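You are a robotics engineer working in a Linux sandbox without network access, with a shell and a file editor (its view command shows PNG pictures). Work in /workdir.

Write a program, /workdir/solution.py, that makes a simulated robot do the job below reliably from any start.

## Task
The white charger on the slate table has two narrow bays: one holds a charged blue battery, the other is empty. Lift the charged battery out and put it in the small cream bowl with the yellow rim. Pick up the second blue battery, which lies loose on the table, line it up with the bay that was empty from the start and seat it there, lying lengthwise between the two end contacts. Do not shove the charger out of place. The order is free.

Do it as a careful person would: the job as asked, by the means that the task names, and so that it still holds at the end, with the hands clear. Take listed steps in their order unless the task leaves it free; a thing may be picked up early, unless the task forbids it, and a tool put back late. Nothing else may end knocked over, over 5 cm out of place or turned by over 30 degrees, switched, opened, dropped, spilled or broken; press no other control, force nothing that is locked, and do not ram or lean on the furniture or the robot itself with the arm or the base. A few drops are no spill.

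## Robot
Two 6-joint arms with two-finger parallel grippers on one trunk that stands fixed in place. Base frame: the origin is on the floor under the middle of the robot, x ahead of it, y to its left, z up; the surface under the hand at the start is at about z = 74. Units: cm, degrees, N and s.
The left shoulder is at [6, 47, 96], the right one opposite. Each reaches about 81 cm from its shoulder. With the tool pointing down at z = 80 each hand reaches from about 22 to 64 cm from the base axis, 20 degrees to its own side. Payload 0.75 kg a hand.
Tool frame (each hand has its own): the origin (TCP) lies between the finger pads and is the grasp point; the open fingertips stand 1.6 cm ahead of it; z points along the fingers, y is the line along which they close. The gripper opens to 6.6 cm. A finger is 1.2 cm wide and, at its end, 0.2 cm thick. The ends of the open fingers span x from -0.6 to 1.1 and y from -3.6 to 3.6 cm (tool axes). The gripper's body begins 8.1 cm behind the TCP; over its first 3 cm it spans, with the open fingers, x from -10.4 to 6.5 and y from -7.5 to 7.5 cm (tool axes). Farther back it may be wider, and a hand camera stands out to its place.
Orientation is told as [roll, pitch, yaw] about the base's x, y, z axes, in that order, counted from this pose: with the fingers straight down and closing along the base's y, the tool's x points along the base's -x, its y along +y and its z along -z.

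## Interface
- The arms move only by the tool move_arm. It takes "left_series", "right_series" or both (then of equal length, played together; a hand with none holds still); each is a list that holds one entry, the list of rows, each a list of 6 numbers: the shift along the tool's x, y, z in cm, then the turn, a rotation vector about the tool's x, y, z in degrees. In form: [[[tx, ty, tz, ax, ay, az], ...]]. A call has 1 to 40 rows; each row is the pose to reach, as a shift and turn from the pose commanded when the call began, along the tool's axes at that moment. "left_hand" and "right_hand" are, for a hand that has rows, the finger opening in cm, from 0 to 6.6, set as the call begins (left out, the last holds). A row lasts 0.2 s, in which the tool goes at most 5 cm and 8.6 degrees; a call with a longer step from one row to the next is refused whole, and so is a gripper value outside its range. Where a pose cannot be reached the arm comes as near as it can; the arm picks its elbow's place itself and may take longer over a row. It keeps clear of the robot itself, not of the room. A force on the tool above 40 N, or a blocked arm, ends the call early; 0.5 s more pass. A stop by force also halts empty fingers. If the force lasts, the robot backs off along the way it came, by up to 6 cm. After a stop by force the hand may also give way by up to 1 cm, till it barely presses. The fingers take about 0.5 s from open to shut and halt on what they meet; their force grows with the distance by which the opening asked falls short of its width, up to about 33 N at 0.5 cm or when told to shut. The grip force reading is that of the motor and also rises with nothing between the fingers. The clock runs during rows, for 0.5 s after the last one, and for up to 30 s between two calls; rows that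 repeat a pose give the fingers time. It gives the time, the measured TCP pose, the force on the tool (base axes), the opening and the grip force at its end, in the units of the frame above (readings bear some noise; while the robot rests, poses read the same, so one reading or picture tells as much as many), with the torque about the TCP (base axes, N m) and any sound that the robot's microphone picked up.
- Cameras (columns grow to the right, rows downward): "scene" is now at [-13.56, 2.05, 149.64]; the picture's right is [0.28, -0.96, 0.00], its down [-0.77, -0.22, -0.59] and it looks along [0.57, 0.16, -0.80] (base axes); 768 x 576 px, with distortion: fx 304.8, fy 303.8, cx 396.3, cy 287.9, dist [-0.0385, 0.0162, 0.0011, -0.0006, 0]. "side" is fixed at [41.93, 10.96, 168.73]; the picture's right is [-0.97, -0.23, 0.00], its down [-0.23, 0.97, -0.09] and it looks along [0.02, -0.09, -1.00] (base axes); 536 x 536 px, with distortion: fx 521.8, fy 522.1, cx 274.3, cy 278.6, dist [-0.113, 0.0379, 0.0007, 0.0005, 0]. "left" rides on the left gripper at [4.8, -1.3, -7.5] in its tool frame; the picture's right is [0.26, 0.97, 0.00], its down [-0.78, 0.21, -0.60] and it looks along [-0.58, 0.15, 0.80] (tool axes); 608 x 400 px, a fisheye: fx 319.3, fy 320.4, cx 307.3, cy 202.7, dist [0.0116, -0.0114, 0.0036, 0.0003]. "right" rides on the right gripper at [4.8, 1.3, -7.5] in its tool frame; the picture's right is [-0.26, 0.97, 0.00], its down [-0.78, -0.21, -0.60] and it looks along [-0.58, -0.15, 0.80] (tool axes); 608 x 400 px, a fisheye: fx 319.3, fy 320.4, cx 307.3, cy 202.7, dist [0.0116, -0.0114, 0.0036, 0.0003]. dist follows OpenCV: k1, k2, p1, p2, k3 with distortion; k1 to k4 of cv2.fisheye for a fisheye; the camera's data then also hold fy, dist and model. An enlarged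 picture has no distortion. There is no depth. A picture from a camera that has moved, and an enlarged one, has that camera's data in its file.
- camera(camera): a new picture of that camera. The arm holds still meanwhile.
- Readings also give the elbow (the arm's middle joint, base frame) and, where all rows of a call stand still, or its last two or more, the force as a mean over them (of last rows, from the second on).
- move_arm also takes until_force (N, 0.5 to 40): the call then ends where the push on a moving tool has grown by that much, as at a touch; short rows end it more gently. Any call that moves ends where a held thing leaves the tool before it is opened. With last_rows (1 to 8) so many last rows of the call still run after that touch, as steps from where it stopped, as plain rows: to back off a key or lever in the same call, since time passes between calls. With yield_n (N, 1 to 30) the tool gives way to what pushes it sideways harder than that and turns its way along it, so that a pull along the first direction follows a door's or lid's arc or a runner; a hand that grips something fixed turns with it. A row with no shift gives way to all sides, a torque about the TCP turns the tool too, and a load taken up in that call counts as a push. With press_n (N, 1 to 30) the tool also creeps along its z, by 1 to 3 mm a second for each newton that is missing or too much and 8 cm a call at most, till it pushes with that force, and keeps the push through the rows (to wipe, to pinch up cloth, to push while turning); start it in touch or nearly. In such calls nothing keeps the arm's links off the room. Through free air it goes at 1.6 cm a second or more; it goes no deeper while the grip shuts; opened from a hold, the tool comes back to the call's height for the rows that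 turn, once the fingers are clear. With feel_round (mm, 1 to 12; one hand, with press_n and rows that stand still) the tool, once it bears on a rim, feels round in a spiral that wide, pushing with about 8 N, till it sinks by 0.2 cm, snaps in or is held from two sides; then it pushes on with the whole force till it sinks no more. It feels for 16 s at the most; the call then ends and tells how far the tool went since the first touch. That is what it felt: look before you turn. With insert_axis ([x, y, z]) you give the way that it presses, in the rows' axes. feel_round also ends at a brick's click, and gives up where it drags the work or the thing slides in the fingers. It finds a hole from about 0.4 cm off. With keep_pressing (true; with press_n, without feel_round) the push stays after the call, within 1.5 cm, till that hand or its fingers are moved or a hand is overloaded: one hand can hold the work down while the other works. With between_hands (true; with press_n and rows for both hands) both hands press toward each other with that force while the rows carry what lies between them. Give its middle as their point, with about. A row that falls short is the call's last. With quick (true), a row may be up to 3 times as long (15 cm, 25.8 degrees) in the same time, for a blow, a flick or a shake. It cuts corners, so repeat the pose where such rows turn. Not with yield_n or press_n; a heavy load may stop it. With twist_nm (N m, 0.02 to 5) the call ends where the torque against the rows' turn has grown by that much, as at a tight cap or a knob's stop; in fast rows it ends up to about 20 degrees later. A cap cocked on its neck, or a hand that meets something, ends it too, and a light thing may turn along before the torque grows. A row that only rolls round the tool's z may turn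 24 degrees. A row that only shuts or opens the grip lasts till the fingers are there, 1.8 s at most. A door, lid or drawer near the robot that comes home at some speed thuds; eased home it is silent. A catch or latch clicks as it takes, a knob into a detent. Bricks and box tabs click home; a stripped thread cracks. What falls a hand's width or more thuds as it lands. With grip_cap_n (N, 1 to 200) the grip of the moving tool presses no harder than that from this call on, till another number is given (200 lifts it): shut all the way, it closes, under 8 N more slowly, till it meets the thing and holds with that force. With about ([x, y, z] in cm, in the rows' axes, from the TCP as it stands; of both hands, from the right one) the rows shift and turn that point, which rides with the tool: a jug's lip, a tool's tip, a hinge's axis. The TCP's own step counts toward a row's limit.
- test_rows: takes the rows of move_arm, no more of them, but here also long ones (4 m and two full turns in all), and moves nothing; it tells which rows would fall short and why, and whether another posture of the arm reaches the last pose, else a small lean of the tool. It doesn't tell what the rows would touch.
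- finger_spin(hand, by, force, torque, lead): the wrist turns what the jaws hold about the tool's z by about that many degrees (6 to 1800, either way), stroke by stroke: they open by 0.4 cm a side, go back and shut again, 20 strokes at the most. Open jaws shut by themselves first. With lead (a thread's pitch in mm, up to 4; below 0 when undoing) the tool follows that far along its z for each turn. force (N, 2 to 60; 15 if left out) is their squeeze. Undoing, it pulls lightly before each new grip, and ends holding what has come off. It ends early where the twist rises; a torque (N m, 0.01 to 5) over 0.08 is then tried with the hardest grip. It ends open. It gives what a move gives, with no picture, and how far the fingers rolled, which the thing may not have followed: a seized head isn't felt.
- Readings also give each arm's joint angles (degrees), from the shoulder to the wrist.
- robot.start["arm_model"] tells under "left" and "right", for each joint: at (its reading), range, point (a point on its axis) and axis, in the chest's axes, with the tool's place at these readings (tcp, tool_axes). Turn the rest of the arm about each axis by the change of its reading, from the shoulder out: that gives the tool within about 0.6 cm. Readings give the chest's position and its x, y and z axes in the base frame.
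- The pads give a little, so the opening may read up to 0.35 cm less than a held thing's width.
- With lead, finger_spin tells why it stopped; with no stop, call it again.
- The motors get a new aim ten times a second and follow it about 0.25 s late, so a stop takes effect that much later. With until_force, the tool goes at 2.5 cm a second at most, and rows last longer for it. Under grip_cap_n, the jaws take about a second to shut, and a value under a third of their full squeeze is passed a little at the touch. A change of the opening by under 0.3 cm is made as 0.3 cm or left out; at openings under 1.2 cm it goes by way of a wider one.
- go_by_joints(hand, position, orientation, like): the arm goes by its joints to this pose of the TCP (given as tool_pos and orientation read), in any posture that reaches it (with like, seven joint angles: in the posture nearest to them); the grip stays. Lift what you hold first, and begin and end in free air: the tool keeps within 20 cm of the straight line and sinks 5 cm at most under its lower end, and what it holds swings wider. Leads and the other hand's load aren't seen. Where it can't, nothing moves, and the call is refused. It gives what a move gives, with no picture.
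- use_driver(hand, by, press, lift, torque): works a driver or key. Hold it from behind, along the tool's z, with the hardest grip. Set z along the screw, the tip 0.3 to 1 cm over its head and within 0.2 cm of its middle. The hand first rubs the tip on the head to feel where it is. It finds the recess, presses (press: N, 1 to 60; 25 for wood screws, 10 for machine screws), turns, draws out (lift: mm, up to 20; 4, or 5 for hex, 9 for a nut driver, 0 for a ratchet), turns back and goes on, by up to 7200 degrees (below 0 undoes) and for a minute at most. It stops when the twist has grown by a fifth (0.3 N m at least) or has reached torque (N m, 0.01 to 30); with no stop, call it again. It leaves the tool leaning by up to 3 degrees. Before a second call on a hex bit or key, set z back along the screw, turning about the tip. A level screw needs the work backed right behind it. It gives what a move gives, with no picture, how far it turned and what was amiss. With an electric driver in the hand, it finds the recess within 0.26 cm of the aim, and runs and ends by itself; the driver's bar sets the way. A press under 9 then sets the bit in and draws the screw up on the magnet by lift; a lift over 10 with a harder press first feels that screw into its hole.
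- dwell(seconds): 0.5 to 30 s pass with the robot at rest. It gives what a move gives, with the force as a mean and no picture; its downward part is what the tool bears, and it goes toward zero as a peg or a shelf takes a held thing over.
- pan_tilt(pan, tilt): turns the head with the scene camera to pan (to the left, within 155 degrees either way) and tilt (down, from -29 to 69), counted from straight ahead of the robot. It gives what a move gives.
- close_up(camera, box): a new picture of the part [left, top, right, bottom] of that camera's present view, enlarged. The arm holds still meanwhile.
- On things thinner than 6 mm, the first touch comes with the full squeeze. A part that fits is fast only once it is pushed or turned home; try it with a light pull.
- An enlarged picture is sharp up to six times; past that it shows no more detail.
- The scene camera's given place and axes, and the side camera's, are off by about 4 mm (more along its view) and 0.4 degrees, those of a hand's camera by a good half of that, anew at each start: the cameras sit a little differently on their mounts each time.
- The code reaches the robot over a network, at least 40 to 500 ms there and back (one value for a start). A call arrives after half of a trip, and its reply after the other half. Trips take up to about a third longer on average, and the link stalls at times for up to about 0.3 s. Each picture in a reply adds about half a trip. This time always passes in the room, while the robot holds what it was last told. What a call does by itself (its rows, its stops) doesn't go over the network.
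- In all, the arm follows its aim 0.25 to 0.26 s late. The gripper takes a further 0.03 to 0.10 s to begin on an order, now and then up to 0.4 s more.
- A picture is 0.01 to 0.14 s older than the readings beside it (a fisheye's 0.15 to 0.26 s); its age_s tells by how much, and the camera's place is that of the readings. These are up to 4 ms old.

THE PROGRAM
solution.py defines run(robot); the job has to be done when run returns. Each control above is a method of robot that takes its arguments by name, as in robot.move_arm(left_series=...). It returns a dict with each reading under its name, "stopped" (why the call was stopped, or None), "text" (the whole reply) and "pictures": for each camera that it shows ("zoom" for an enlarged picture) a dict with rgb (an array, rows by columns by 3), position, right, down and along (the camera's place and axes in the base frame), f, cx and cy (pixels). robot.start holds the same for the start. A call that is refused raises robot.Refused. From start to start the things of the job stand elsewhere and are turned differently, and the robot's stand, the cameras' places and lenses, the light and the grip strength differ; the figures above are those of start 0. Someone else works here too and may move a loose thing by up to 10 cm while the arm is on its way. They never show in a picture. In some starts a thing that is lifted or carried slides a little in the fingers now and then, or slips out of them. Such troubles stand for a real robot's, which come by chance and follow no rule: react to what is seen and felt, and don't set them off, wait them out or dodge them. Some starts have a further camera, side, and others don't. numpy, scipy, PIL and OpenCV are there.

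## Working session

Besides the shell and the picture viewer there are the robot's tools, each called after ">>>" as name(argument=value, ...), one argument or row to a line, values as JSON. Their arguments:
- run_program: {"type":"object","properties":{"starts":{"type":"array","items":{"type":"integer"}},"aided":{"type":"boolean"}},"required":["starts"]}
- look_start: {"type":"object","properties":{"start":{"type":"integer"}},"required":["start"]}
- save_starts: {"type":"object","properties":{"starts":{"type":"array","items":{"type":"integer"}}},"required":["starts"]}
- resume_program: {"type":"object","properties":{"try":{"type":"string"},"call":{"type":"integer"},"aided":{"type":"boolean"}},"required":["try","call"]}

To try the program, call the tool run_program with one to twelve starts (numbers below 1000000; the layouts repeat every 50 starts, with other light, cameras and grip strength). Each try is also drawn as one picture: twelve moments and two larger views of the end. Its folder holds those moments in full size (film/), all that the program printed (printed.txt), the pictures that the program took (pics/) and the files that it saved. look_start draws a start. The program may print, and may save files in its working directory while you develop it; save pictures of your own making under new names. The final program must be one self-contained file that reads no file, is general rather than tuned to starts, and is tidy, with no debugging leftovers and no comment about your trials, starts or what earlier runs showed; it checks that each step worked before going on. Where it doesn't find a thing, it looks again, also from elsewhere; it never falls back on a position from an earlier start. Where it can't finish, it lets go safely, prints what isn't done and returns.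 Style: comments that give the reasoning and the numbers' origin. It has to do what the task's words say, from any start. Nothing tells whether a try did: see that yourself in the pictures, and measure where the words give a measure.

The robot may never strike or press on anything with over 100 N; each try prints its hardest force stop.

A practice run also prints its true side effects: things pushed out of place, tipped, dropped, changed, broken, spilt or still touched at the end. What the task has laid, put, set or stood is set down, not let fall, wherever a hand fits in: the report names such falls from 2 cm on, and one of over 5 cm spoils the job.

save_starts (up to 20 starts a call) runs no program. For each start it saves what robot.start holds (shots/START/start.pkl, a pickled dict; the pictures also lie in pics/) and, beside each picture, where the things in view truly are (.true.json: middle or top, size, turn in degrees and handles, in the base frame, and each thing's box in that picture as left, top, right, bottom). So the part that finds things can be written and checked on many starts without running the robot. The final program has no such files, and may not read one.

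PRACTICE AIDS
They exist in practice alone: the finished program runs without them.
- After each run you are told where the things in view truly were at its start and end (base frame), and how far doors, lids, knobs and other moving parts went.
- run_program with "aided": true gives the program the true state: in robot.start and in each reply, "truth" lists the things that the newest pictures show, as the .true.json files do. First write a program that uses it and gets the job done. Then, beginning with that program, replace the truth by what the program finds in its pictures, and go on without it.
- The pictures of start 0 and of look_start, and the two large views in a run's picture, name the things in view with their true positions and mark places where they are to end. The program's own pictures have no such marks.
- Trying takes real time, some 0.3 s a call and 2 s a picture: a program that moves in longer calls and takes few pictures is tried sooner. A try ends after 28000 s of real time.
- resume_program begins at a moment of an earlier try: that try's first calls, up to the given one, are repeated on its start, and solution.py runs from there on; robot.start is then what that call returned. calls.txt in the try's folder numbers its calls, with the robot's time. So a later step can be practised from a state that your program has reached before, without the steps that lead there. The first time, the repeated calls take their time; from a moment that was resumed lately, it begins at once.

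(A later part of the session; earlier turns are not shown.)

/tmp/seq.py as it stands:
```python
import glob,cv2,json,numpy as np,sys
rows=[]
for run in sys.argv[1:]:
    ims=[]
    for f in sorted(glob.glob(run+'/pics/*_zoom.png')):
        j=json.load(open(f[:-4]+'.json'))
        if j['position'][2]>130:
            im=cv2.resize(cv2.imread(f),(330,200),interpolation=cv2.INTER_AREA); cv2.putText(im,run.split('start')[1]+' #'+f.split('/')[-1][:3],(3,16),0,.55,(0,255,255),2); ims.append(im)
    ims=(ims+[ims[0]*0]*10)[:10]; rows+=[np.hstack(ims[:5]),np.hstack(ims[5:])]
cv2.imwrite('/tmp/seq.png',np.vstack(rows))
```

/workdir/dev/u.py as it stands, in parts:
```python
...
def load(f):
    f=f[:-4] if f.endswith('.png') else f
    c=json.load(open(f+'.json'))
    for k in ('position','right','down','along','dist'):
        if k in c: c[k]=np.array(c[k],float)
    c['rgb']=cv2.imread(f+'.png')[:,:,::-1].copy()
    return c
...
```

View /tmp/end.png

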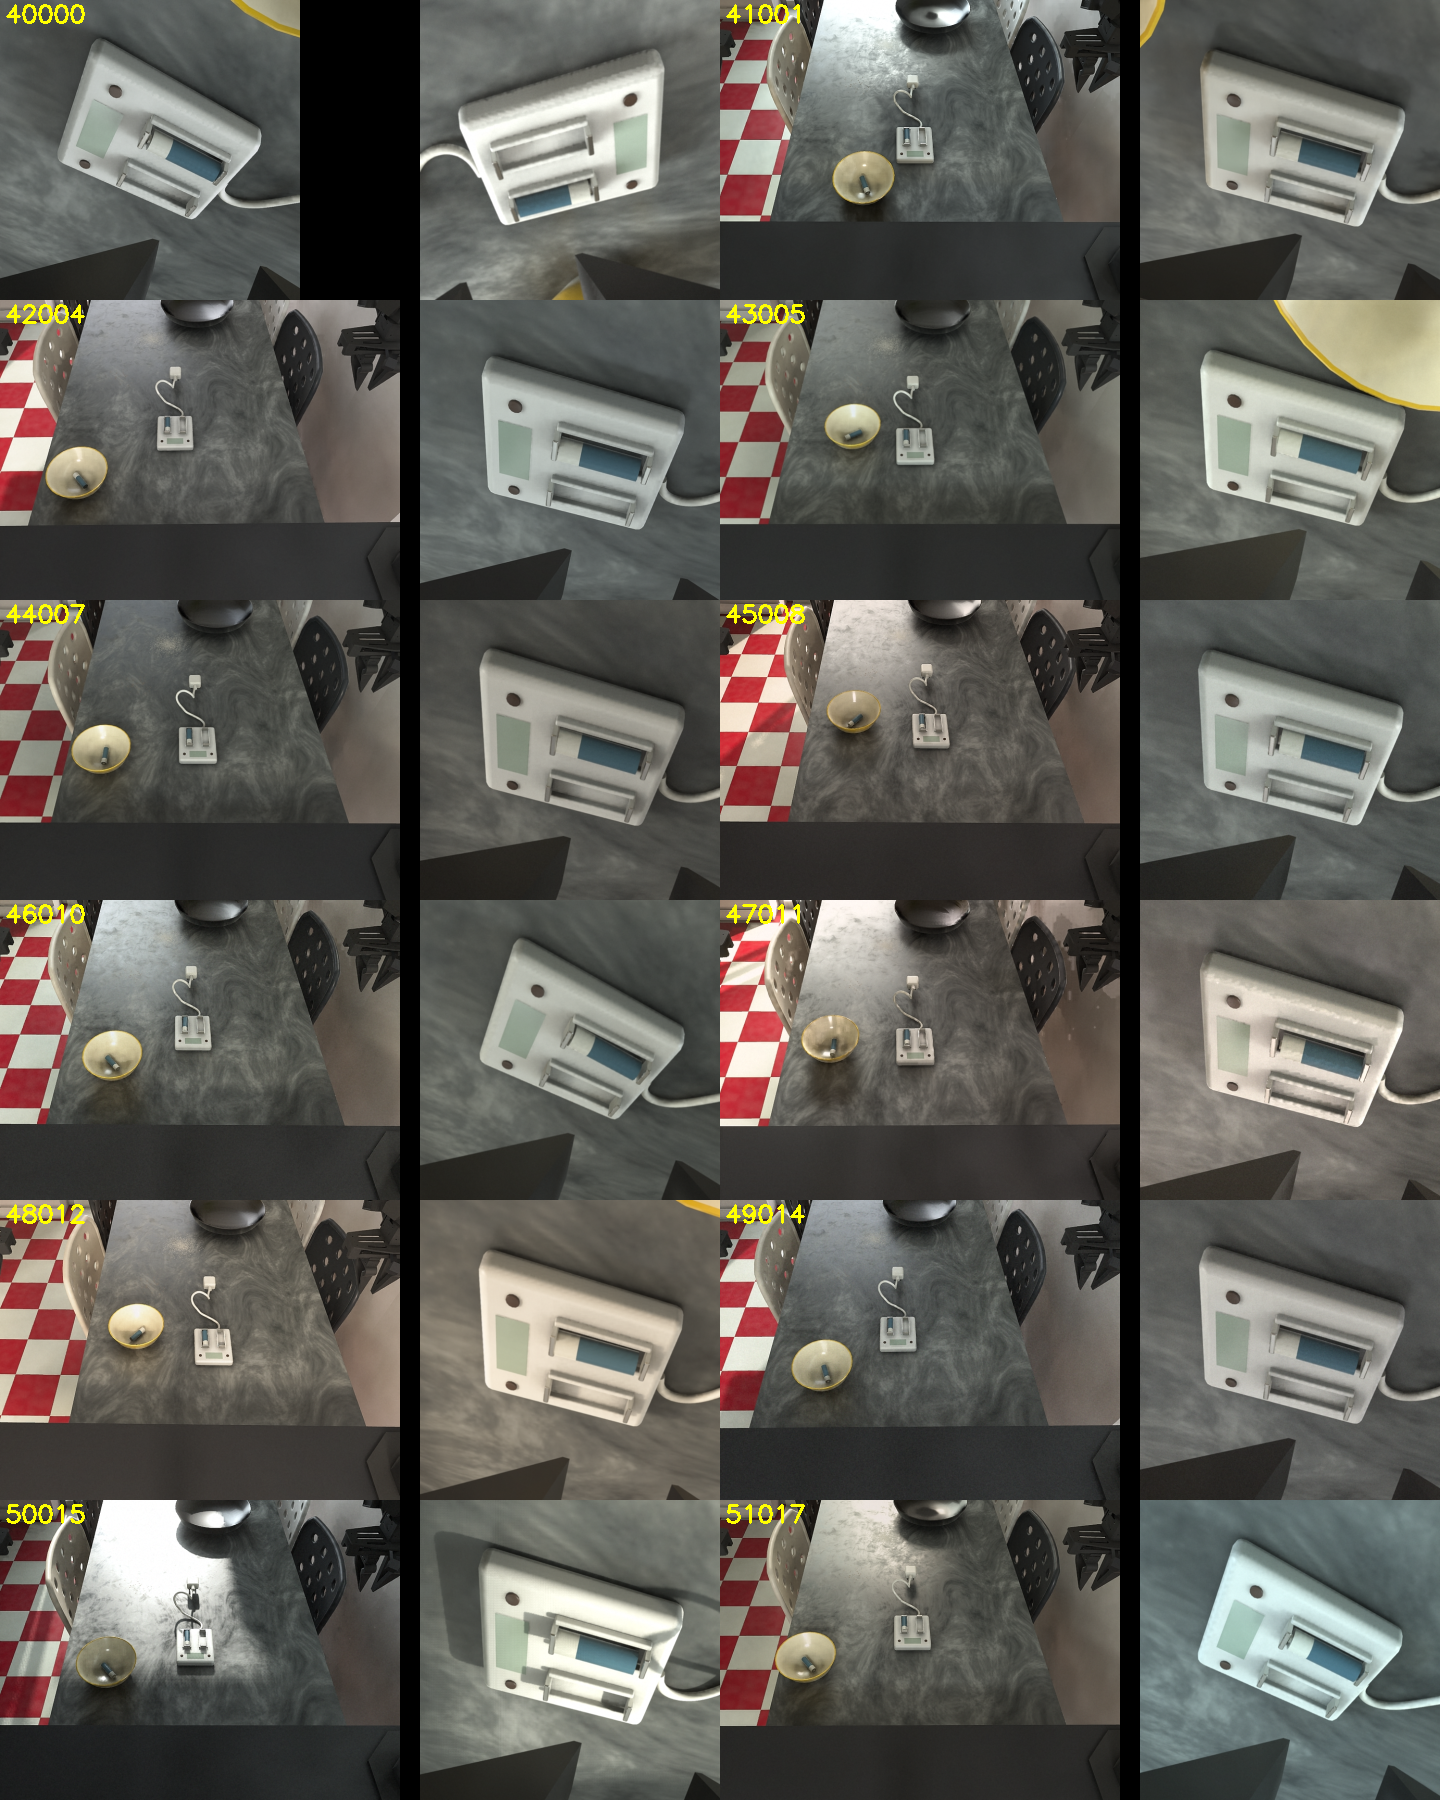

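```bash
cd /workdir && python3 /tmp/seq.py runs/030_start40000 runs/030_start46010 runs/030_start51017 runs/030_start41001; for r in 40000 46010 51017 41001; do echo $r; ls runs/030_start$r/pics/*.png | xargs -n1 basename | sed 's/.png//' | tr '\n' ' '; echo; done
```

```text
40000
000_left 000_right 000_scene 000_side 002_scene 003_left 004_right 011_zoom 014_zoom 017_zoom 023_right 024_zoom 027_right 029_right 034_right 038_right 039_zoom 043_right 049_right 055_left 056_zoom 058_left 061_zoom 064_zoom 067_zoom 072_left 073_zoom 076_left 078_left 082_left 084_left 086_left 089_left 092_left 095_left 097_left 102_left 107_right 108_zoom 111_right 113_right 115_right 118_right 119_zoom 123_right 128_right 133_left 134_zoom 137_left 139_left 141_left 144_left 151_zoom 152_left 155_zoom 156_left 158_zoom 159_left 165_zoom 168_zoom 170_zoom 174_zoom 
46010
000_left 000_right 000_scene 000_side 002_scene 003_left 004_right 010_zoom 013_zoom 016_zoom 022_right 023_zoom 025_right 028_right 030_right 034_right 035_zoom 039_right 045_right 051_left 052_zoom 054_left 057_zoom 060_zoom 063_zoom 069_left 070_zoom 073_left 074_zoom 077_left 079_left 082_left 085_left 088_left 090_left 095_left 100_right 101_zoom 104_right 106_right 108_right 112_right 120_zoom 121_right 123_zoom 124_right 127_zoom 128_right 134_zoom 136_zoom 138_zoom 
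51017
000_left 000_right 000_scene 000_side 002_scene 003_left 004_right 011_zoom 014_zoom 017_zoom 023_right 024_zoom 026_right 029_right 031_right 035_right 036_zoom 040_right 045_right 052_left 053_zoom 055_left 058_zoom 061_zoom 064_zoom 069_left 070_zoom 073_left 075_left 077_left 081_left 085_left 087_left 092_left 097_right 098_zoom 101_right 103_right 106_right 108_right 111_right 113_right 118_right 123_zoom 124_right 129_zoom 130_right 132_zoom 133_right 140_zoom 142_zoom 144_zoom 
41001
000_left 000_right 000_scene 000_side 002_scene 003_left 004_right 011_zoom 014_zoom 017_zoom 023_right 024_zoom 026_right 029_right 031_right 035_right 036_zoom 040_right 046_right 052_left 053_zoom 059_right 060_zoom 062_right 065_right 068_right 071_right 074_right 075_zoom 079_right 084_right 089_left 090_zoom 093_left 095_left 098_left 100_left 104_left 108_left 110_left 115_left 121_right 122_zoom 125_right 127_right 129_right 131_right 133_right 135_right 139_right 145_zoom 146_right 148_zoom 150_right 152_zoom 153_right 159_zoom 161_zoom 163_zoom 
```

View /tmp/seq.png

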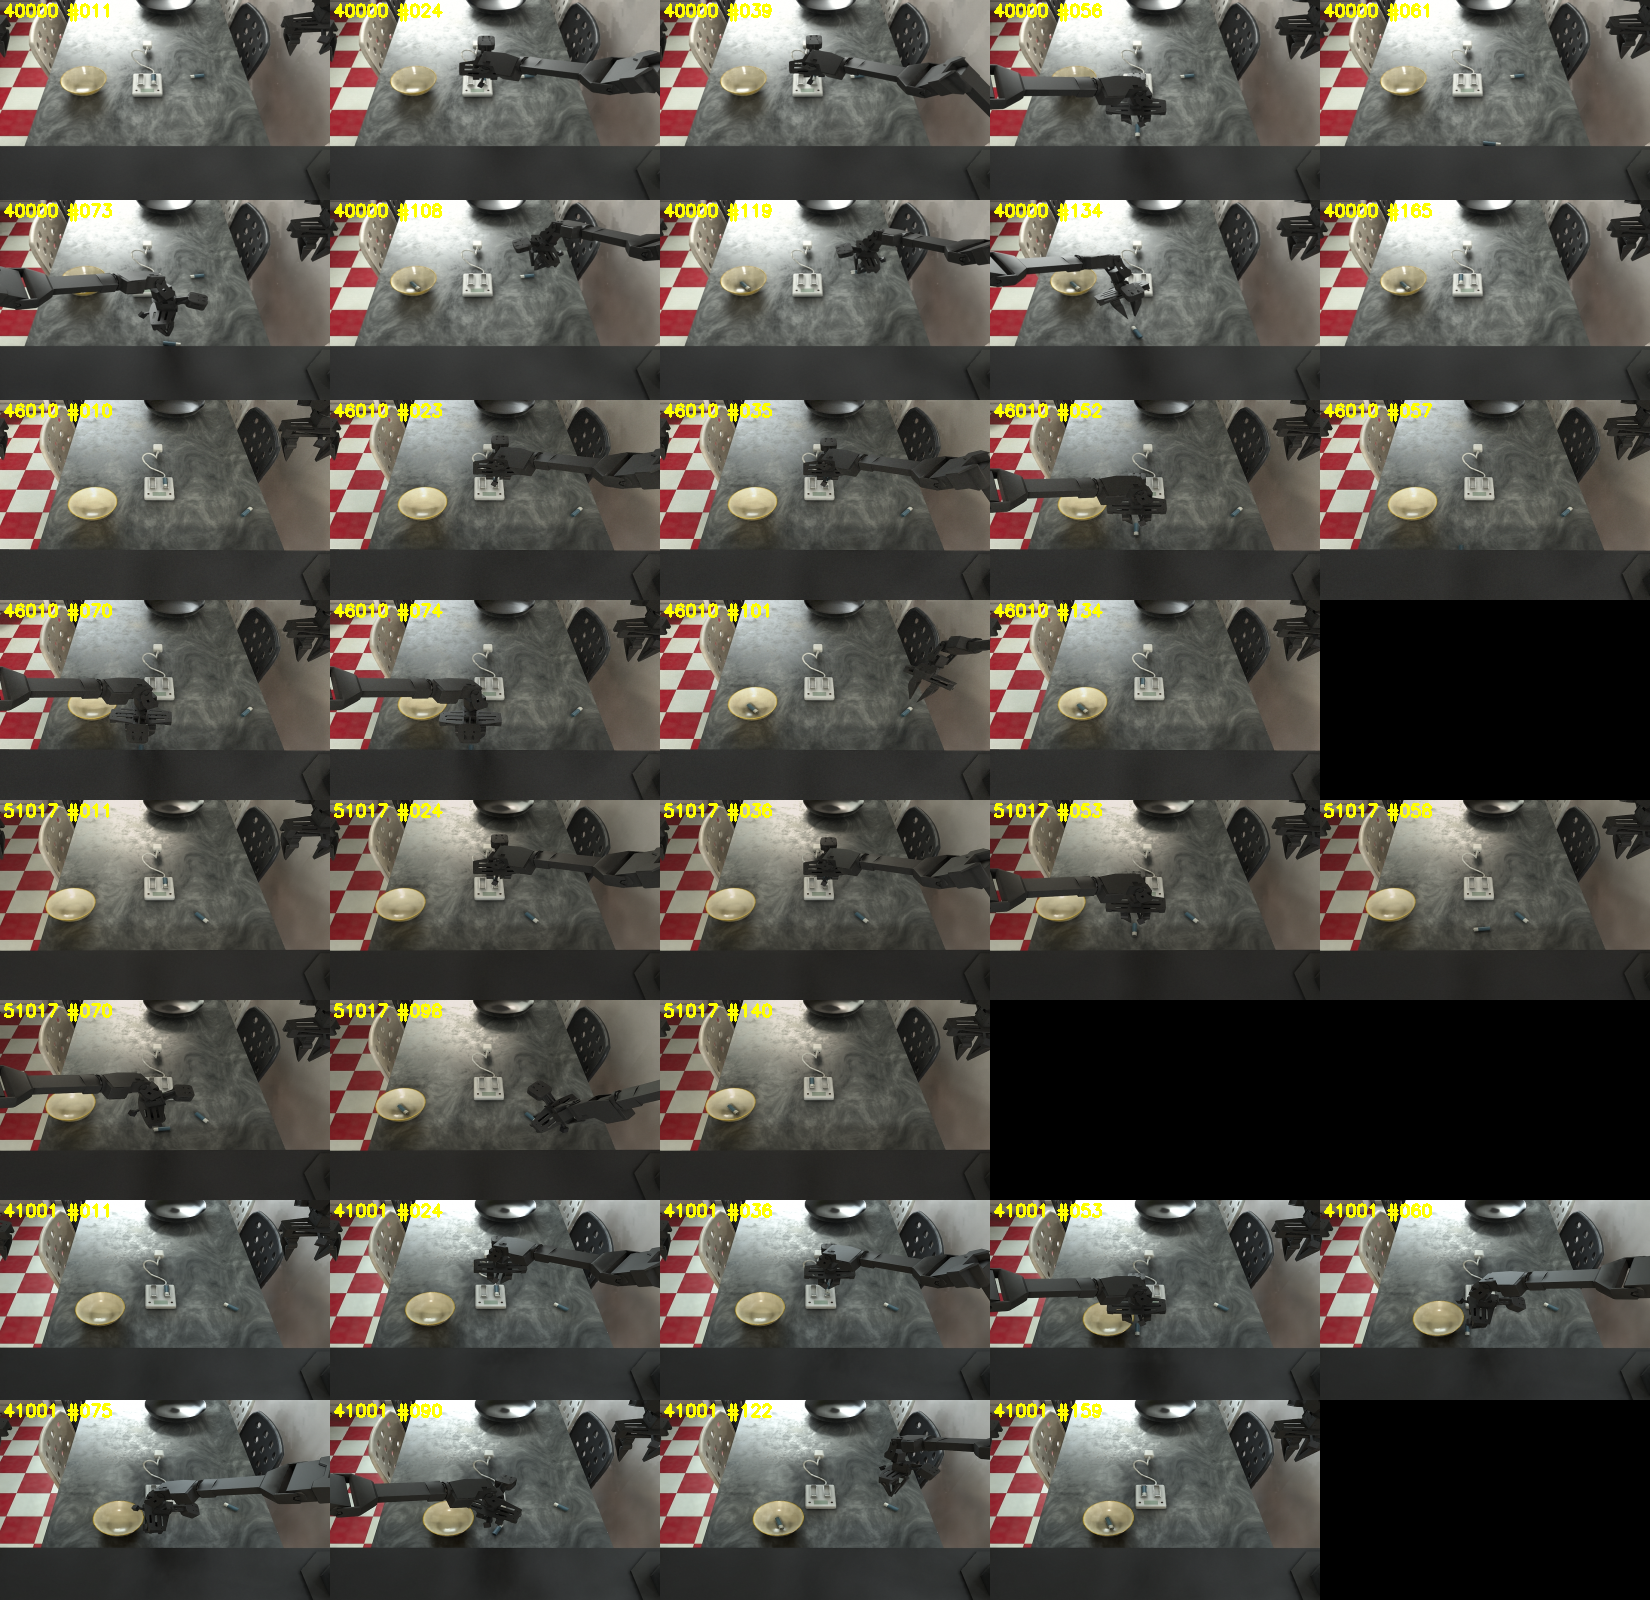

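```bash
cd /workdir && cat > /tmp/ba.py <<'E'
import cv2,json,numpy as np
sets={'40000':['049_right','055_left','058_left'],'46010':['045_right','051_left','054_left'],'51017':['045_right','052_left','055_left'],'41001':['040_right','046_right','052_left']}
rows=[]
for r,fs in sets.items():
    ims=[]
    for f in fs:
        p=f'runs/030_start{r}/pics/{f}'; im=cv2.resize(cv2.imread(p+'.png'),(500,329),interpolation=cv2.INTER_AREA); j=json.load(open(p+'.json'))
        cv2.putText(im,f"{r} {f} cam z {j['position'][2]:.1f}",(4,18),0,.6,(0,255,255),2); ims.append(im)
    rows.append(np.hstack(ims))
cv2.imwrite('/tmp/a.png',np.vstack(rows))
E
python3 /tmp/ba.py
```

```text
(no output)
```

View /tmp/a.png

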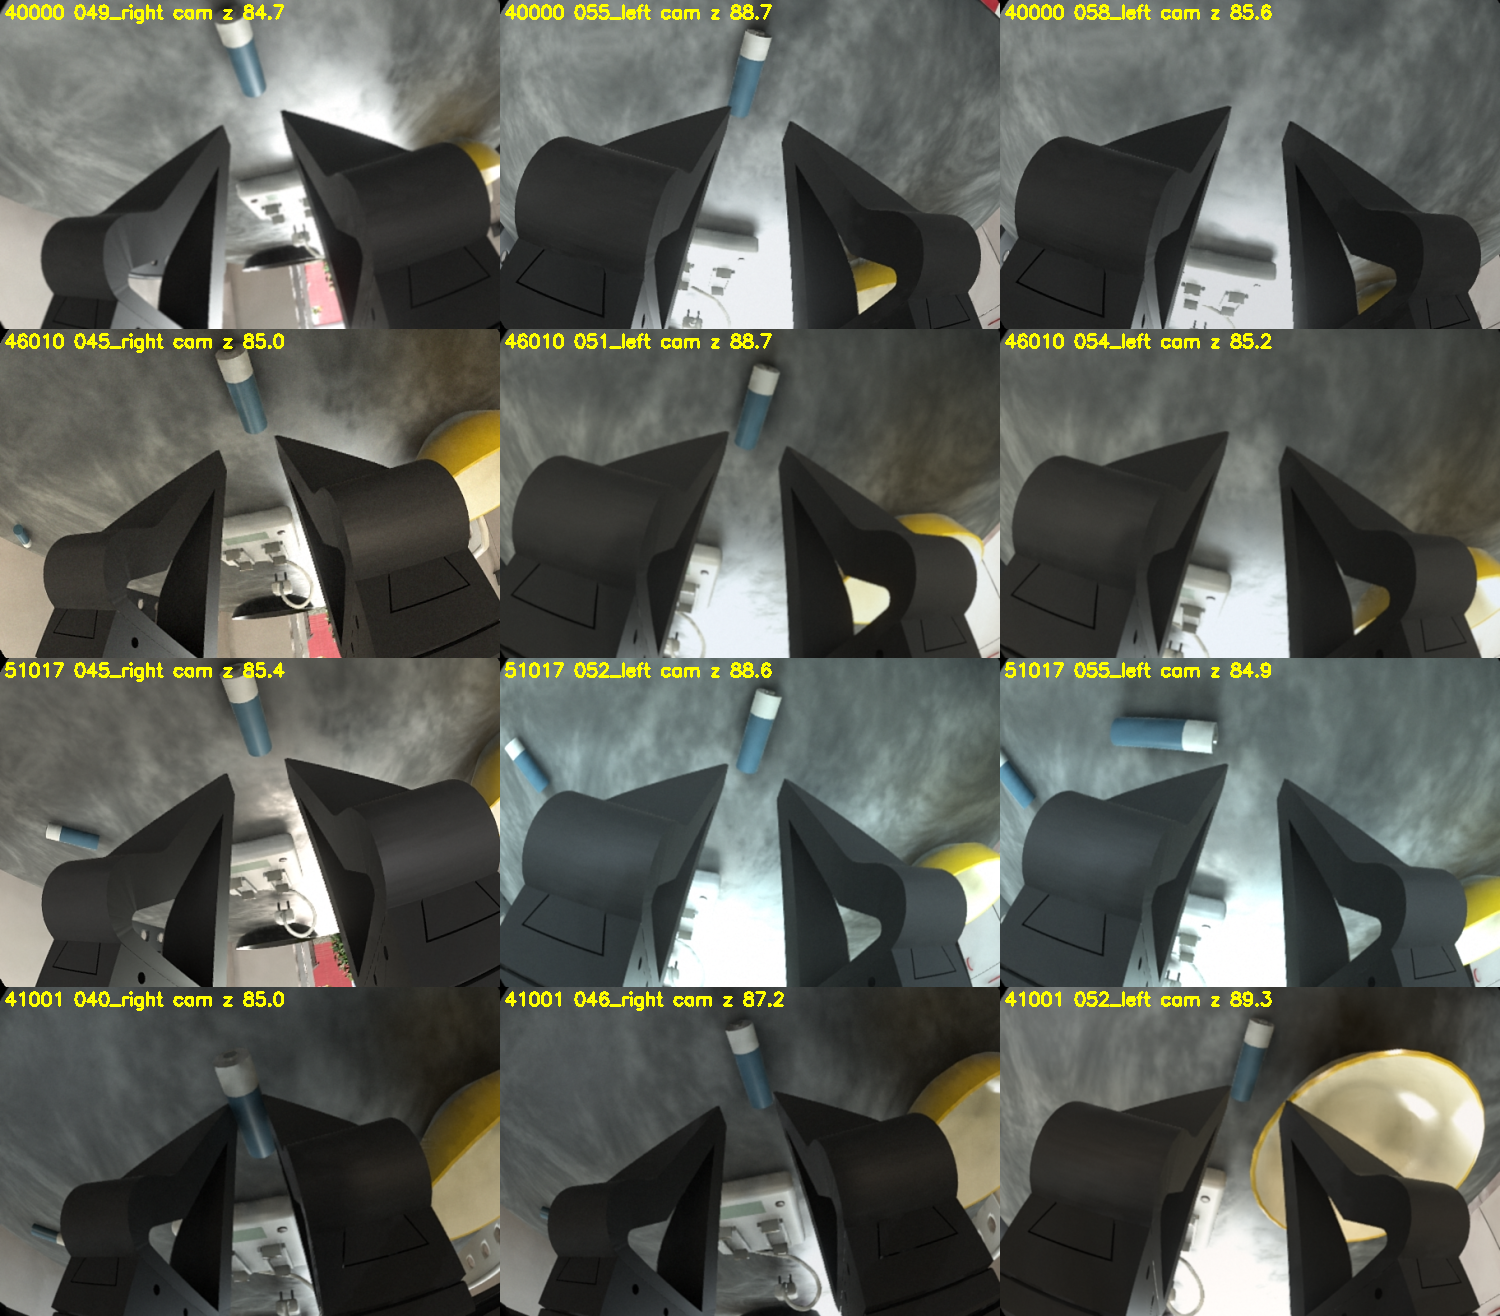

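>>> run_program(
  starts=[52018,53019,54021,55022,56023,57024,58025,59026,60027,61028,62029,63030],
)

```text
start 52018: the program ran to its end; ended at 303 s after 131 calls; force stops 0; side effects: none; picture: runs/031_start52018/film.png
truly, at the start (base frame, cm): rechargeable cell middle [51.3, -2.1, 76.7], turned -90.0 degrees; small mixing bowl middle [45.9, 20.9, 76.8], turned -2.0 degrees; rechargeable cell middle [55.0, -19.2, 74.7], turned 115.0 degrees; left charger bay top [51.2, 2.2, 76.0], turned -90.0 degrees; cell charger middle [49.7, 0.0, 75.6], turned -90.0 degrees; cell charger cord middle [62.6, 1.5, 77.2]; cell charger plug middle [73.0, 0.0, 76.1], turned -90.0 degrees
truly, at the end (base frame, cm): rechargeable cell middle [45.6, 21.3, 75.2], turned -49.0 degrees; small mixing bowl middle [45.9, 20.9, 76.8], turned -2.0 degrees; rechargeable cell middle [51.1, 2.1, 76.7], turned -90.0 degrees; left charger bay top [51.2, 2.3, 76.0], turned -90.0 degrees
Looking again: the cell is not where it was expected.
Done: the loose cell seated in the empty bay.
Done: the charged cell in the bowl.

start 53019: the program ran to its end; ended at 241 s after 96 calls; force stops 0; side effects: none; picture: runs/031_start53019/film.png
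truly, at the start (base frame, cm): rechargeable cell middle [46.2, -7.1, 76.7], turned -90.0 degrees; small mixing bowl middle [38.2, 22.2, 76.8], turned 127.0 degrees; rechargeable cell middle [44.0, -24.0, 74.7], turned -36.0 degrees; left charger bay top [46.2, -2.8, 76.0], turned -90.0 degrees; cell charger middle [44.6, -5.0, 75.6], turned -90.0 degrees; cell charger cord middle [57.6, -3.4, 77.2]; cell charger plug middle [68.0, -5.0, 76.1], turned -90.0 degrees
truly, at the end (base frame, cm): rechargeable cell middle [38.1, 21.9, 75.2], turned -70.0 degrees; small mixing bowl middle [38.2, 22.2, 76.8], turned 127.0 degrees; rechargeable cell middle [46.3, -2.7, 76.7], turned -90.0 degrees; left charger bay top [46.2, -2.7, 76.0], turned -90.0 degrees; cell charger middle [44.7, -4.9, 75.6], turned -90.0 degrees
Done: the loose cell seated in the empty bay.
Done: the charged cell in the bowl.

start 54021: the program ran to its end; ended at 293 s after 128 calls; force stops 0; side effects: none; picture: runs/031_start54021/film.png
truly, at the start (base frame, cm): rechargeable cell middle [51.2, -7.1, 76.7], turned -90.0 degrees; small mixing bowl middle [43.4, 16.7, 76.8], turned -73.0 degrees; rechargeable cell middle [57.1, -14.9, 74.7], turned 105.0 degrees; left charger bay top [51.2, -2.8, 76.0], turned -90.0 degrees; cell charger middle [49.6, -5.0, 75.6], turned -90.0 degrees; cell charger cord middle [62.6, -3.5, 77.2]
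truly, at the end (base frame, cm): rechargeable cell middle [43.2, 17.1, 75.2], turned 90.0 degrees; small mixing bowl middle [43.4, 16.7, 76.8], turned -73.0 degrees; rechargeable cell middle [51.1, -2.9, 76.7], turned -92.0 degrees; left charger bay top [51.2, -2.9, 76.0], turned -90.0 degrees
Looking again: the right arm was stopped: stopped in row 11 (right hand): the held thing left the tool; the commanded pose is now the measured one.
Done: the loose cell seated in the empty bay.
Done: the charged cell in the bowl.

start 55022: the program ran to its end; ended at 284 s after 111 calls; force stops 0; side effects: none; picture: runs/031_start55022/film.png
truly, at the start (base frame, cm): rechargeable cell middle [46.2, -7.1, 76.7], turned -90.0 degrees; small mixing bowl middle [42.7, 10.4, 76.8], turned 97.0 degrees; rechargeable cell middle [38.1, -18.3, 74.7], turned 63.0 degrees; left charger bay top [46.2, -2.8, 76.0], turned -90.0 degrees; cell charger middle [44.6, -5.0, 75.6], turned -90.0 degrees; cell charger cord middle [57.6, -3.4, 77.2]; cell charger plug middle [68.0, -5.0, 76.1], turned -90.0 degrees
truly, at the end (base frame, cm): rechargeable cell middle [43.2, 10.4, 75.2], turned -53.0 degrees; small mixing bowl middle [42.7, 10.4, 76.8], turned 97.0 degrees; rechargeable cell middle [46.0, -2.8, 76.7], turned -90.0 degrees; left charger bay top [46.2, -2.7, 76.0], turned -90.0 degrees
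Looking again: the cell is not where it was expected.
Done: the loose cell seated in the empty bay.
Done: the charged cell in the bowl.

start 56023: the program ran to its end; ended at 225 s after 99 calls; force stops 0; side effects: none; picture: runs/031_start56023/film.png
truly, at the start (base frame, cm): rechargeable cell middle [46.2, -7.1, 76.7], turned -90.0 degrees; small mixing bowl middle [35.7, 17.9, 76.8], turned -52.0 degrees; rechargeable cell middle [42.8, -17.3, 74.7], turned 10.0 degrees; left charger bay top [46.2, -2.8, 76.0], turned -90.0 degrees; cell charger middle [44.6, -5.0, 75.6], turned -90.0 degrees; cell charger cord middle [57.6, -3.4, 77.2]; cell charger plug middle [68.0, -5.0, 76.1], turned -90.0 degrees
truly, at the end (base frame, cm): rechargeable cell middle [35.5, 17.7, 75.2], turned -30.0 degrees; small mixing bowl middle [35.7, 17.9, 76.8], turned -52.0 degrees; rechargeable cell middle [46.3, -2.8, 76.7], turned -89.0 degrees; left charger bay top [46.2, -2.8, 76.0], turned -90.0 degrees; cell charger middle [44.7, -5.0, 75.6], turned -90.0 degrees
Done: the loose cell seated in the empty bay.
Done: the charged cell in the bowl.

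start 57024: the program ran to its end; ended at 218 s after 96 calls; force stops 0; side effects: none; picture: runs/031_start57024/film.png
truly, at the start (base frame, cm): rechargeable cell middle [51.2, -7.1, 76.7], turned -90.0 degrees; small mixing bowl middle [35.9, 19.1, 76.8], turned 114.0 degrees; rechargeable cell middle [59.2, -22.2, 74.7], turned -138.0 degrees; left charger bay top [51.2, -2.8, 76.0], turned -90.0 degrees; cell charger middle [49.6, -5.0, 75.6], turned -90.0 degrees; cell charger cord middle [62.6, -3.5, 77.2]
truly, at the end (base frame, cm): rechargeable cell middle [35.8, 19.0, 75.2], turned -30.0 degrees; small mixing bowl middle [35.9, 19.1, 76.8], turned 114.0 degrees; rechargeable cell middle [51.3, -2.6, 76.7], turned -90.0 degrees; left charger bay top [51.2, -2.7, 76.0], turned -90.0 degrees
Done: the loose cell seated in the empty bay.
Done: the charged cell in the bowl.

start 58025: the program ran to its end; ended at 258 s after 119 calls; force stops 0; side effects: none; picture: runs/031_start58025/film.png
truly, at the start (base frame, cm): rechargeable cell middle [51.3, -2.1, 76.7], turned -90.0 degrees; small mixing bowl middle [45.3, 20.5, 76.8], turned -51.0 degrees; rechargeable cell middle [39.0, -16.0, 74.7], turned -69.0 degrees; left charger bay top [51.2, 2.2, 76.0], turned -90.0 degrees; cell charger middle [49.7, 0.0, 75.6], turned -90.0 degrees; cell charger cord middle [62.6, 1.5, 77.2]; cell charger plug middle [73.0, 0.0, 76.1], turned -90.0 degrees
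truly, at the end (base frame, cm): rechargeable cell middle [45.4, 20.8, 75.2], turned -89.0 degrees; small mixing bowl middle [45.3, 20.5, 76.8], turned -51.0 degrees; rechargeable cell middle [51.2, 2.4, 76.7], turned -90.0 degrees; left charger bay top [51.2, 2.3, 76.0], turned -90.0 degrees
Done: the loose cell seated in the empty bay.
Done: the charged cell in the bowl.

start 59026: the program ran to its end; ended at 222 s after 100 calls; force stops 0; side effects: none; picture: runs/031_start59026/film.png
truly, at the start (base frame, cm): rechargeable cell middle [46.2, -7.1, 76.7], turned -90.0 degrees; small mixing bowl middle [33.7, 20.6, 76.8], turned 61.0 degrees; rechargeable cell middle [30.6, -10.3, 74.7], turned -166.0 degrees; left charger bay top [46.2, -2.8, 76.0], turned -90.0 degrees; cell charger middle [44.6, -5.0, 75.6], turned -90.0 degrees; cell charger cord middle [57.6, -3.4, 77.2]; cell charger plug middle [68.0, -5.0, 76.1], turned -90.0 degrees
truly, at the end (base frame, cm): rechargeable cell middle [29.5, 15.0, 75.2], turned -29.0 degrees; small mixing bowl middle [29.8, 15.1, 76.8], turned 67.0 degrees; rechargeable cell middle [46.0, -2.9, 76.7], turned -89.0 degrees; left charger bay top [46.2, -2.7, 76.0], turned -90.0 degrees; cell charger middle [44.7, -4.9, 75.6], turned -90.0 degrees
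Done: the loose cell seated in the empty bay.
Done: the charged cell in the bowl.

start 60027: the program ran to its end; ended at 226 s after 100 calls; force stops 0; side effects: none; picture: runs/031_start60027/film.png
truly, at the start (base frame, cm): rechargeable cell middle [46.2, -7.1, 76.7], turned -90.0 degrees; small mixing bowl middle [42.7, 15.7, 76.8], turned 138.0 degrees; rechargeable cell middle [47.9, -22.0, 74.7], turned 141.0 degrees; left charger bay top [46.2, -2.8, 76.0], turned -90.0 degrees; cell charger middle [44.6, -5.0, 75.6], turned -90.0 degrees; cell charger cord middle [57.6, -3.4, 77.2]
truly, at the end (base frame, cm): rechargeable cell middle [42.6, 15.7, 75.2], turned -90.0 degrees; small mixing bowl middle [42.7, 15.7, 76.8], turned 138.0 degrees; rechargeable cell middle [46.1, -2.6, 76.7], turned -90.0 degrees; left charger bay top [46.2, -2.7, 76.0], turned -90.0 degrees; cell charger middle [44.7, -4.9, 75.6], turned -90.0 degrees
Done: the loose cell seated in the empty bay.
Done: the charged cell in the bowl.

start 61028: the program ran to its end; ended at 433 s after 143 calls; force stops 0; side effects: none; picture: runs/031_start61028/film.png
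truly, at the start (base frame, cm): rechargeable cell middle [51.2, -7.1, 76.7], turned -90.0 degrees; small mixing bowl middle [41.0, 21.6, 76.8], turned -32.0 degrees; rechargeable cell middle [60.0, -20.4, 74.7], turned 2.0 degrees; left charger bay top [51.2, -2.8, 76.0], turned -90.0 degrees; cell charger middle [49.6, -5.0, 75.6], turned -90.0 degrees; cell charger cord middle [62.6, -3.5, 77.2]
truly, at the end (base frame, cm): rechargeable cell middle [40.9, 21.7, 75.2], turned -90.0 degrees; small mixing bowl middle [41.0, 21.6, 76.8], turned -32.0 degrees; rechargeable cell middle [69.0, -15.5, 74.7], turned -123.0 degrees; left charger bay top [51.2, -2.7, 76.0], turned -90.0 degrees
Looking again: the cell is not where it was expected.
Looking again: the loose cell is out of reach.
Looking again: the loose cell is out of reach.
Looking again: the loose cell is out of reach.
Looking again: the loose cell is out of reach.
Looking again: the loose cell is out of reach.
Looking again: the loose cell is out of reach.
Looking again: the loose cell is out of reach.
Looking again: the loose cell is out of reach.
Looking again: the loose cell is out of reach.
Looking again: the loose cell is out of reach.
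Looking again: the loose cell is out of reach.
NOT DONE: the loose cell seated in the empty bay.
Done: the charged cell in the bowl.

start 62029: the program ran to its end; ended at 219 s after 101 calls; force stops 0; side effects: none; picture: runs/031_start62029/film.png
truly, at the start (base frame, cm): rechargeable cell middle [46.2, -7.1, 76.7], turned -90.0 degrees; small mixing bowl middle [34.9, 19.0, 76.8], turned 35.0 degrees; rechargeable cell middle [38.8, -22.5, 74.7], turned 161.0 degrees; left charger bay top [46.2, -2.8, 76.0], turned -90.0 degrees; cell charger middle [44.6, -5.0, 75.6], turned -90.0 degrees; cell charger cord middle [57.6, -3.4, 77.2]; cell charger plug middle [68.0, -5.0, 76.1], turned -90.0 degrees
truly, at the end (base frame, cm): rechargeable cell middle [34.7, 18.8, 75.2], turned -50.0 degrees; small mixing bowl middle [34.9, 19.0, 76.8], turned 35.0 degrees; rechargeable cell middle [46.4, -2.9, 76.7], turned -91.0 degrees; left charger bay top [46.2, -2.8, 76.0], turned -90.0 degrees; cell charger middle [44.6, -5.0, 75.6], turned -90.0 degrees
Done: the loose cell seated in the empty bay.
Done: the charged cell in the bowl.

start 63030: the program ran to its end; ended at 236 s after 95 calls; force stops 0; side effects: none; picture: runs/031_start63030/film.png
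truly, at the start (base frame, cm): rechargeable cell middle [51.3, -7.1, 76.7], turned -90.0 degrees; small mixing bowl middle [40.0, 23.3, 76.8], turned -1.0 degrees; rechargeable cell middle [33.5, -23.8, 74.7], turned -124.0 degrees; left charger bay top [51.2, -2.8, 76.0], turned -90.0 degrees; cell charger middle [49.7, -5.0, 75.6], turned -90.0 degrees; cell charger cord middle [62.6, -3.4, 77.2]
truly, at the end (base frame, cm): rechargeable cell middle [39.8, 23.5, 75.2], turned -49.0 degrees; small mixing bowl middle [40.0, 23.3, 76.8], turned -1.0 degrees; rechargeable cell middle [51.3, -2.9, 76.7], turned -90.0 degrees; left charger bay top [51.2, -2.8, 76.0], turned -90.0 degrees
Done: the loose cell seated in the empty bay.
Done: the charged cell in the bowl.
```

```bash
cd /workdir; md5sum solution.py; python3 /tmp/seq.py runs/031_start61028 runs/031_start54021; for r in 61028 54021; do echo $r; ls runs/031_start$r/pics/*.png | xargs -n1 basename | sed 's/.png//' | tr '\n' ' '; echo; done; python3 - <<'E'
import pickle,numpy as np,glob
f=sorted(glob.glob('shots/*/start.pkl'))[0]; s=pickle.load(open(f,'rb'))
m=s['arm_model']['right']
for k in m: print(k,np.round(np.array(m[k],float),2).tolist())
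E
ls dev shots | head -120
```

```text
acc7a0e3f035a9de0941ad10ab0da049  solution.py
61028
000_left 000_right 000_scene 000_side 002_scene 003_left 004_right 010_zoom 013_zoom 016_zoom 022_right 023_zoom 025_right 028_right 031_right 035_right 036_zoom 040_right 045_right 051_left 052_zoom 054_left 057_left 059_left 063_left 066_left 068_left 073_left 079_right 080_zoom 082_right 085_zoom 087_zoom 090_zoom 094_zoom 096_zoom 099_zoom 103_zoom 105_zoom 108_zoom 112_zoom 114_zoom 117_zoom 121_zoom 123_zoom 125_zoom 129_zoom 132_zoom 134_zoom 138_zoom 140_zoom 143_zoom 146_zoom 149_zoom 151_zoom 155_zoom 157_zoom 159_zoom 163_zoom 165_zoom 167_zoom 171_zoom 173_zoom 175_zoom 
54021
000_left 000_right 000_scene 000_side 002_scene 003_left 004_right 010_zoom 013_zoom 016_zoom 022_right 023_zoom 025_right 028_right 033_right 036_right 037_zoom 045_zoom 048_zoom 051_zoom 058_left 059_zoom 061_left 064_left 066_left 069_left 072_left 075_left 077_left 082_left 087_right 088_zoom 091_right 093_right 095_right 099_right 100_zoom 105_right 110_right 115_right 116_zoom 118_right 121_right 126_right 130_right 135_zoom 136_right 139_zoom 140_right 142_zoom 143_right 149_zoom 152_zoom 154_zoom 
at [52.68, 20.88, 0.0, 65.63, 0.18, 94.38, 52.56]
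range [[-175.0, 175.0], [-104.0, 70.0], [0.0, 0.0], [2.0, 178.0], [-175.0, 175.0], [-105.0, 126.0], [-175.0, 175.0]]
point [[6.0, -47.0, -4.81], [6.0, -47.0, 0.0], [6.0, -47.0, 0.0], [15.85, -34.07, 25.91], [27.95, -18.2, 27.13], [34.01, -10.26, 27.74], [33.88, -10.37, 17.26]]
axis [[0.0, 0.0, 1.0], [-0.8, 0.61, 0.0], [0.0, 0.0, 0.0], [-0.8, 0.61, 0.0], [0.61, 0.79, 0.06], [-0.8, 0.61, 0.0], [-0.01, -0.01, -1.0]]
slides [0.0, 0.0, 0.0, 0.0, 0.0, 0.0, 0.0]
tcp [33.78, -10.47, 7.77]
tool_axes [[-1.0, -0.0, 0.01], [-0.0, 1.0, -0.01], [-0.01, -0.01, -1.0]]
dev:
a.png
an1.py
an2.py
an3.py
an4.py
b.png
base.py
bat.py
build.py
cat.py
chg.pkl
chg.py
crowd.py
drop.py
ed.py
exp.py
final_v1.py
final_v2.py
final_v3.py
fing.py
fitcore.py
giveup.py
grips.py
kin.py
m2.py
m_scene.png
m_side.png
mont.py
moved.py
plot.py
probe3.py
probe4.py
rep.py
rows.pkl
show.py
src_v1
src_v10
src_v2
src_v3
src_v4
src_v5
src_v6
src_v7
src_v8
src_v9
sumd.py
sumr.py
t_adj.py
t_bowl.py
t_cam.py
t_el.py
t_fc.py
t_fing.py
t_g.py
t_gap.py
t_lag.py
t_mv.py
t_mvd.py
t_odd.py
t_pk.py
t_plan.py
t_scene.py
t_sink.py
t_sol.py
t_st.py
t_tilt.py
t_watch.py
trace.py
u.py

shots:
0
1
10
11
12
13
14
15
16
17
18
19
2
20
21
22
23
24
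25
26
27
28
29
3
30
31
32
33
34
35
36
37
38
39
4
5
6
7
8
9
```

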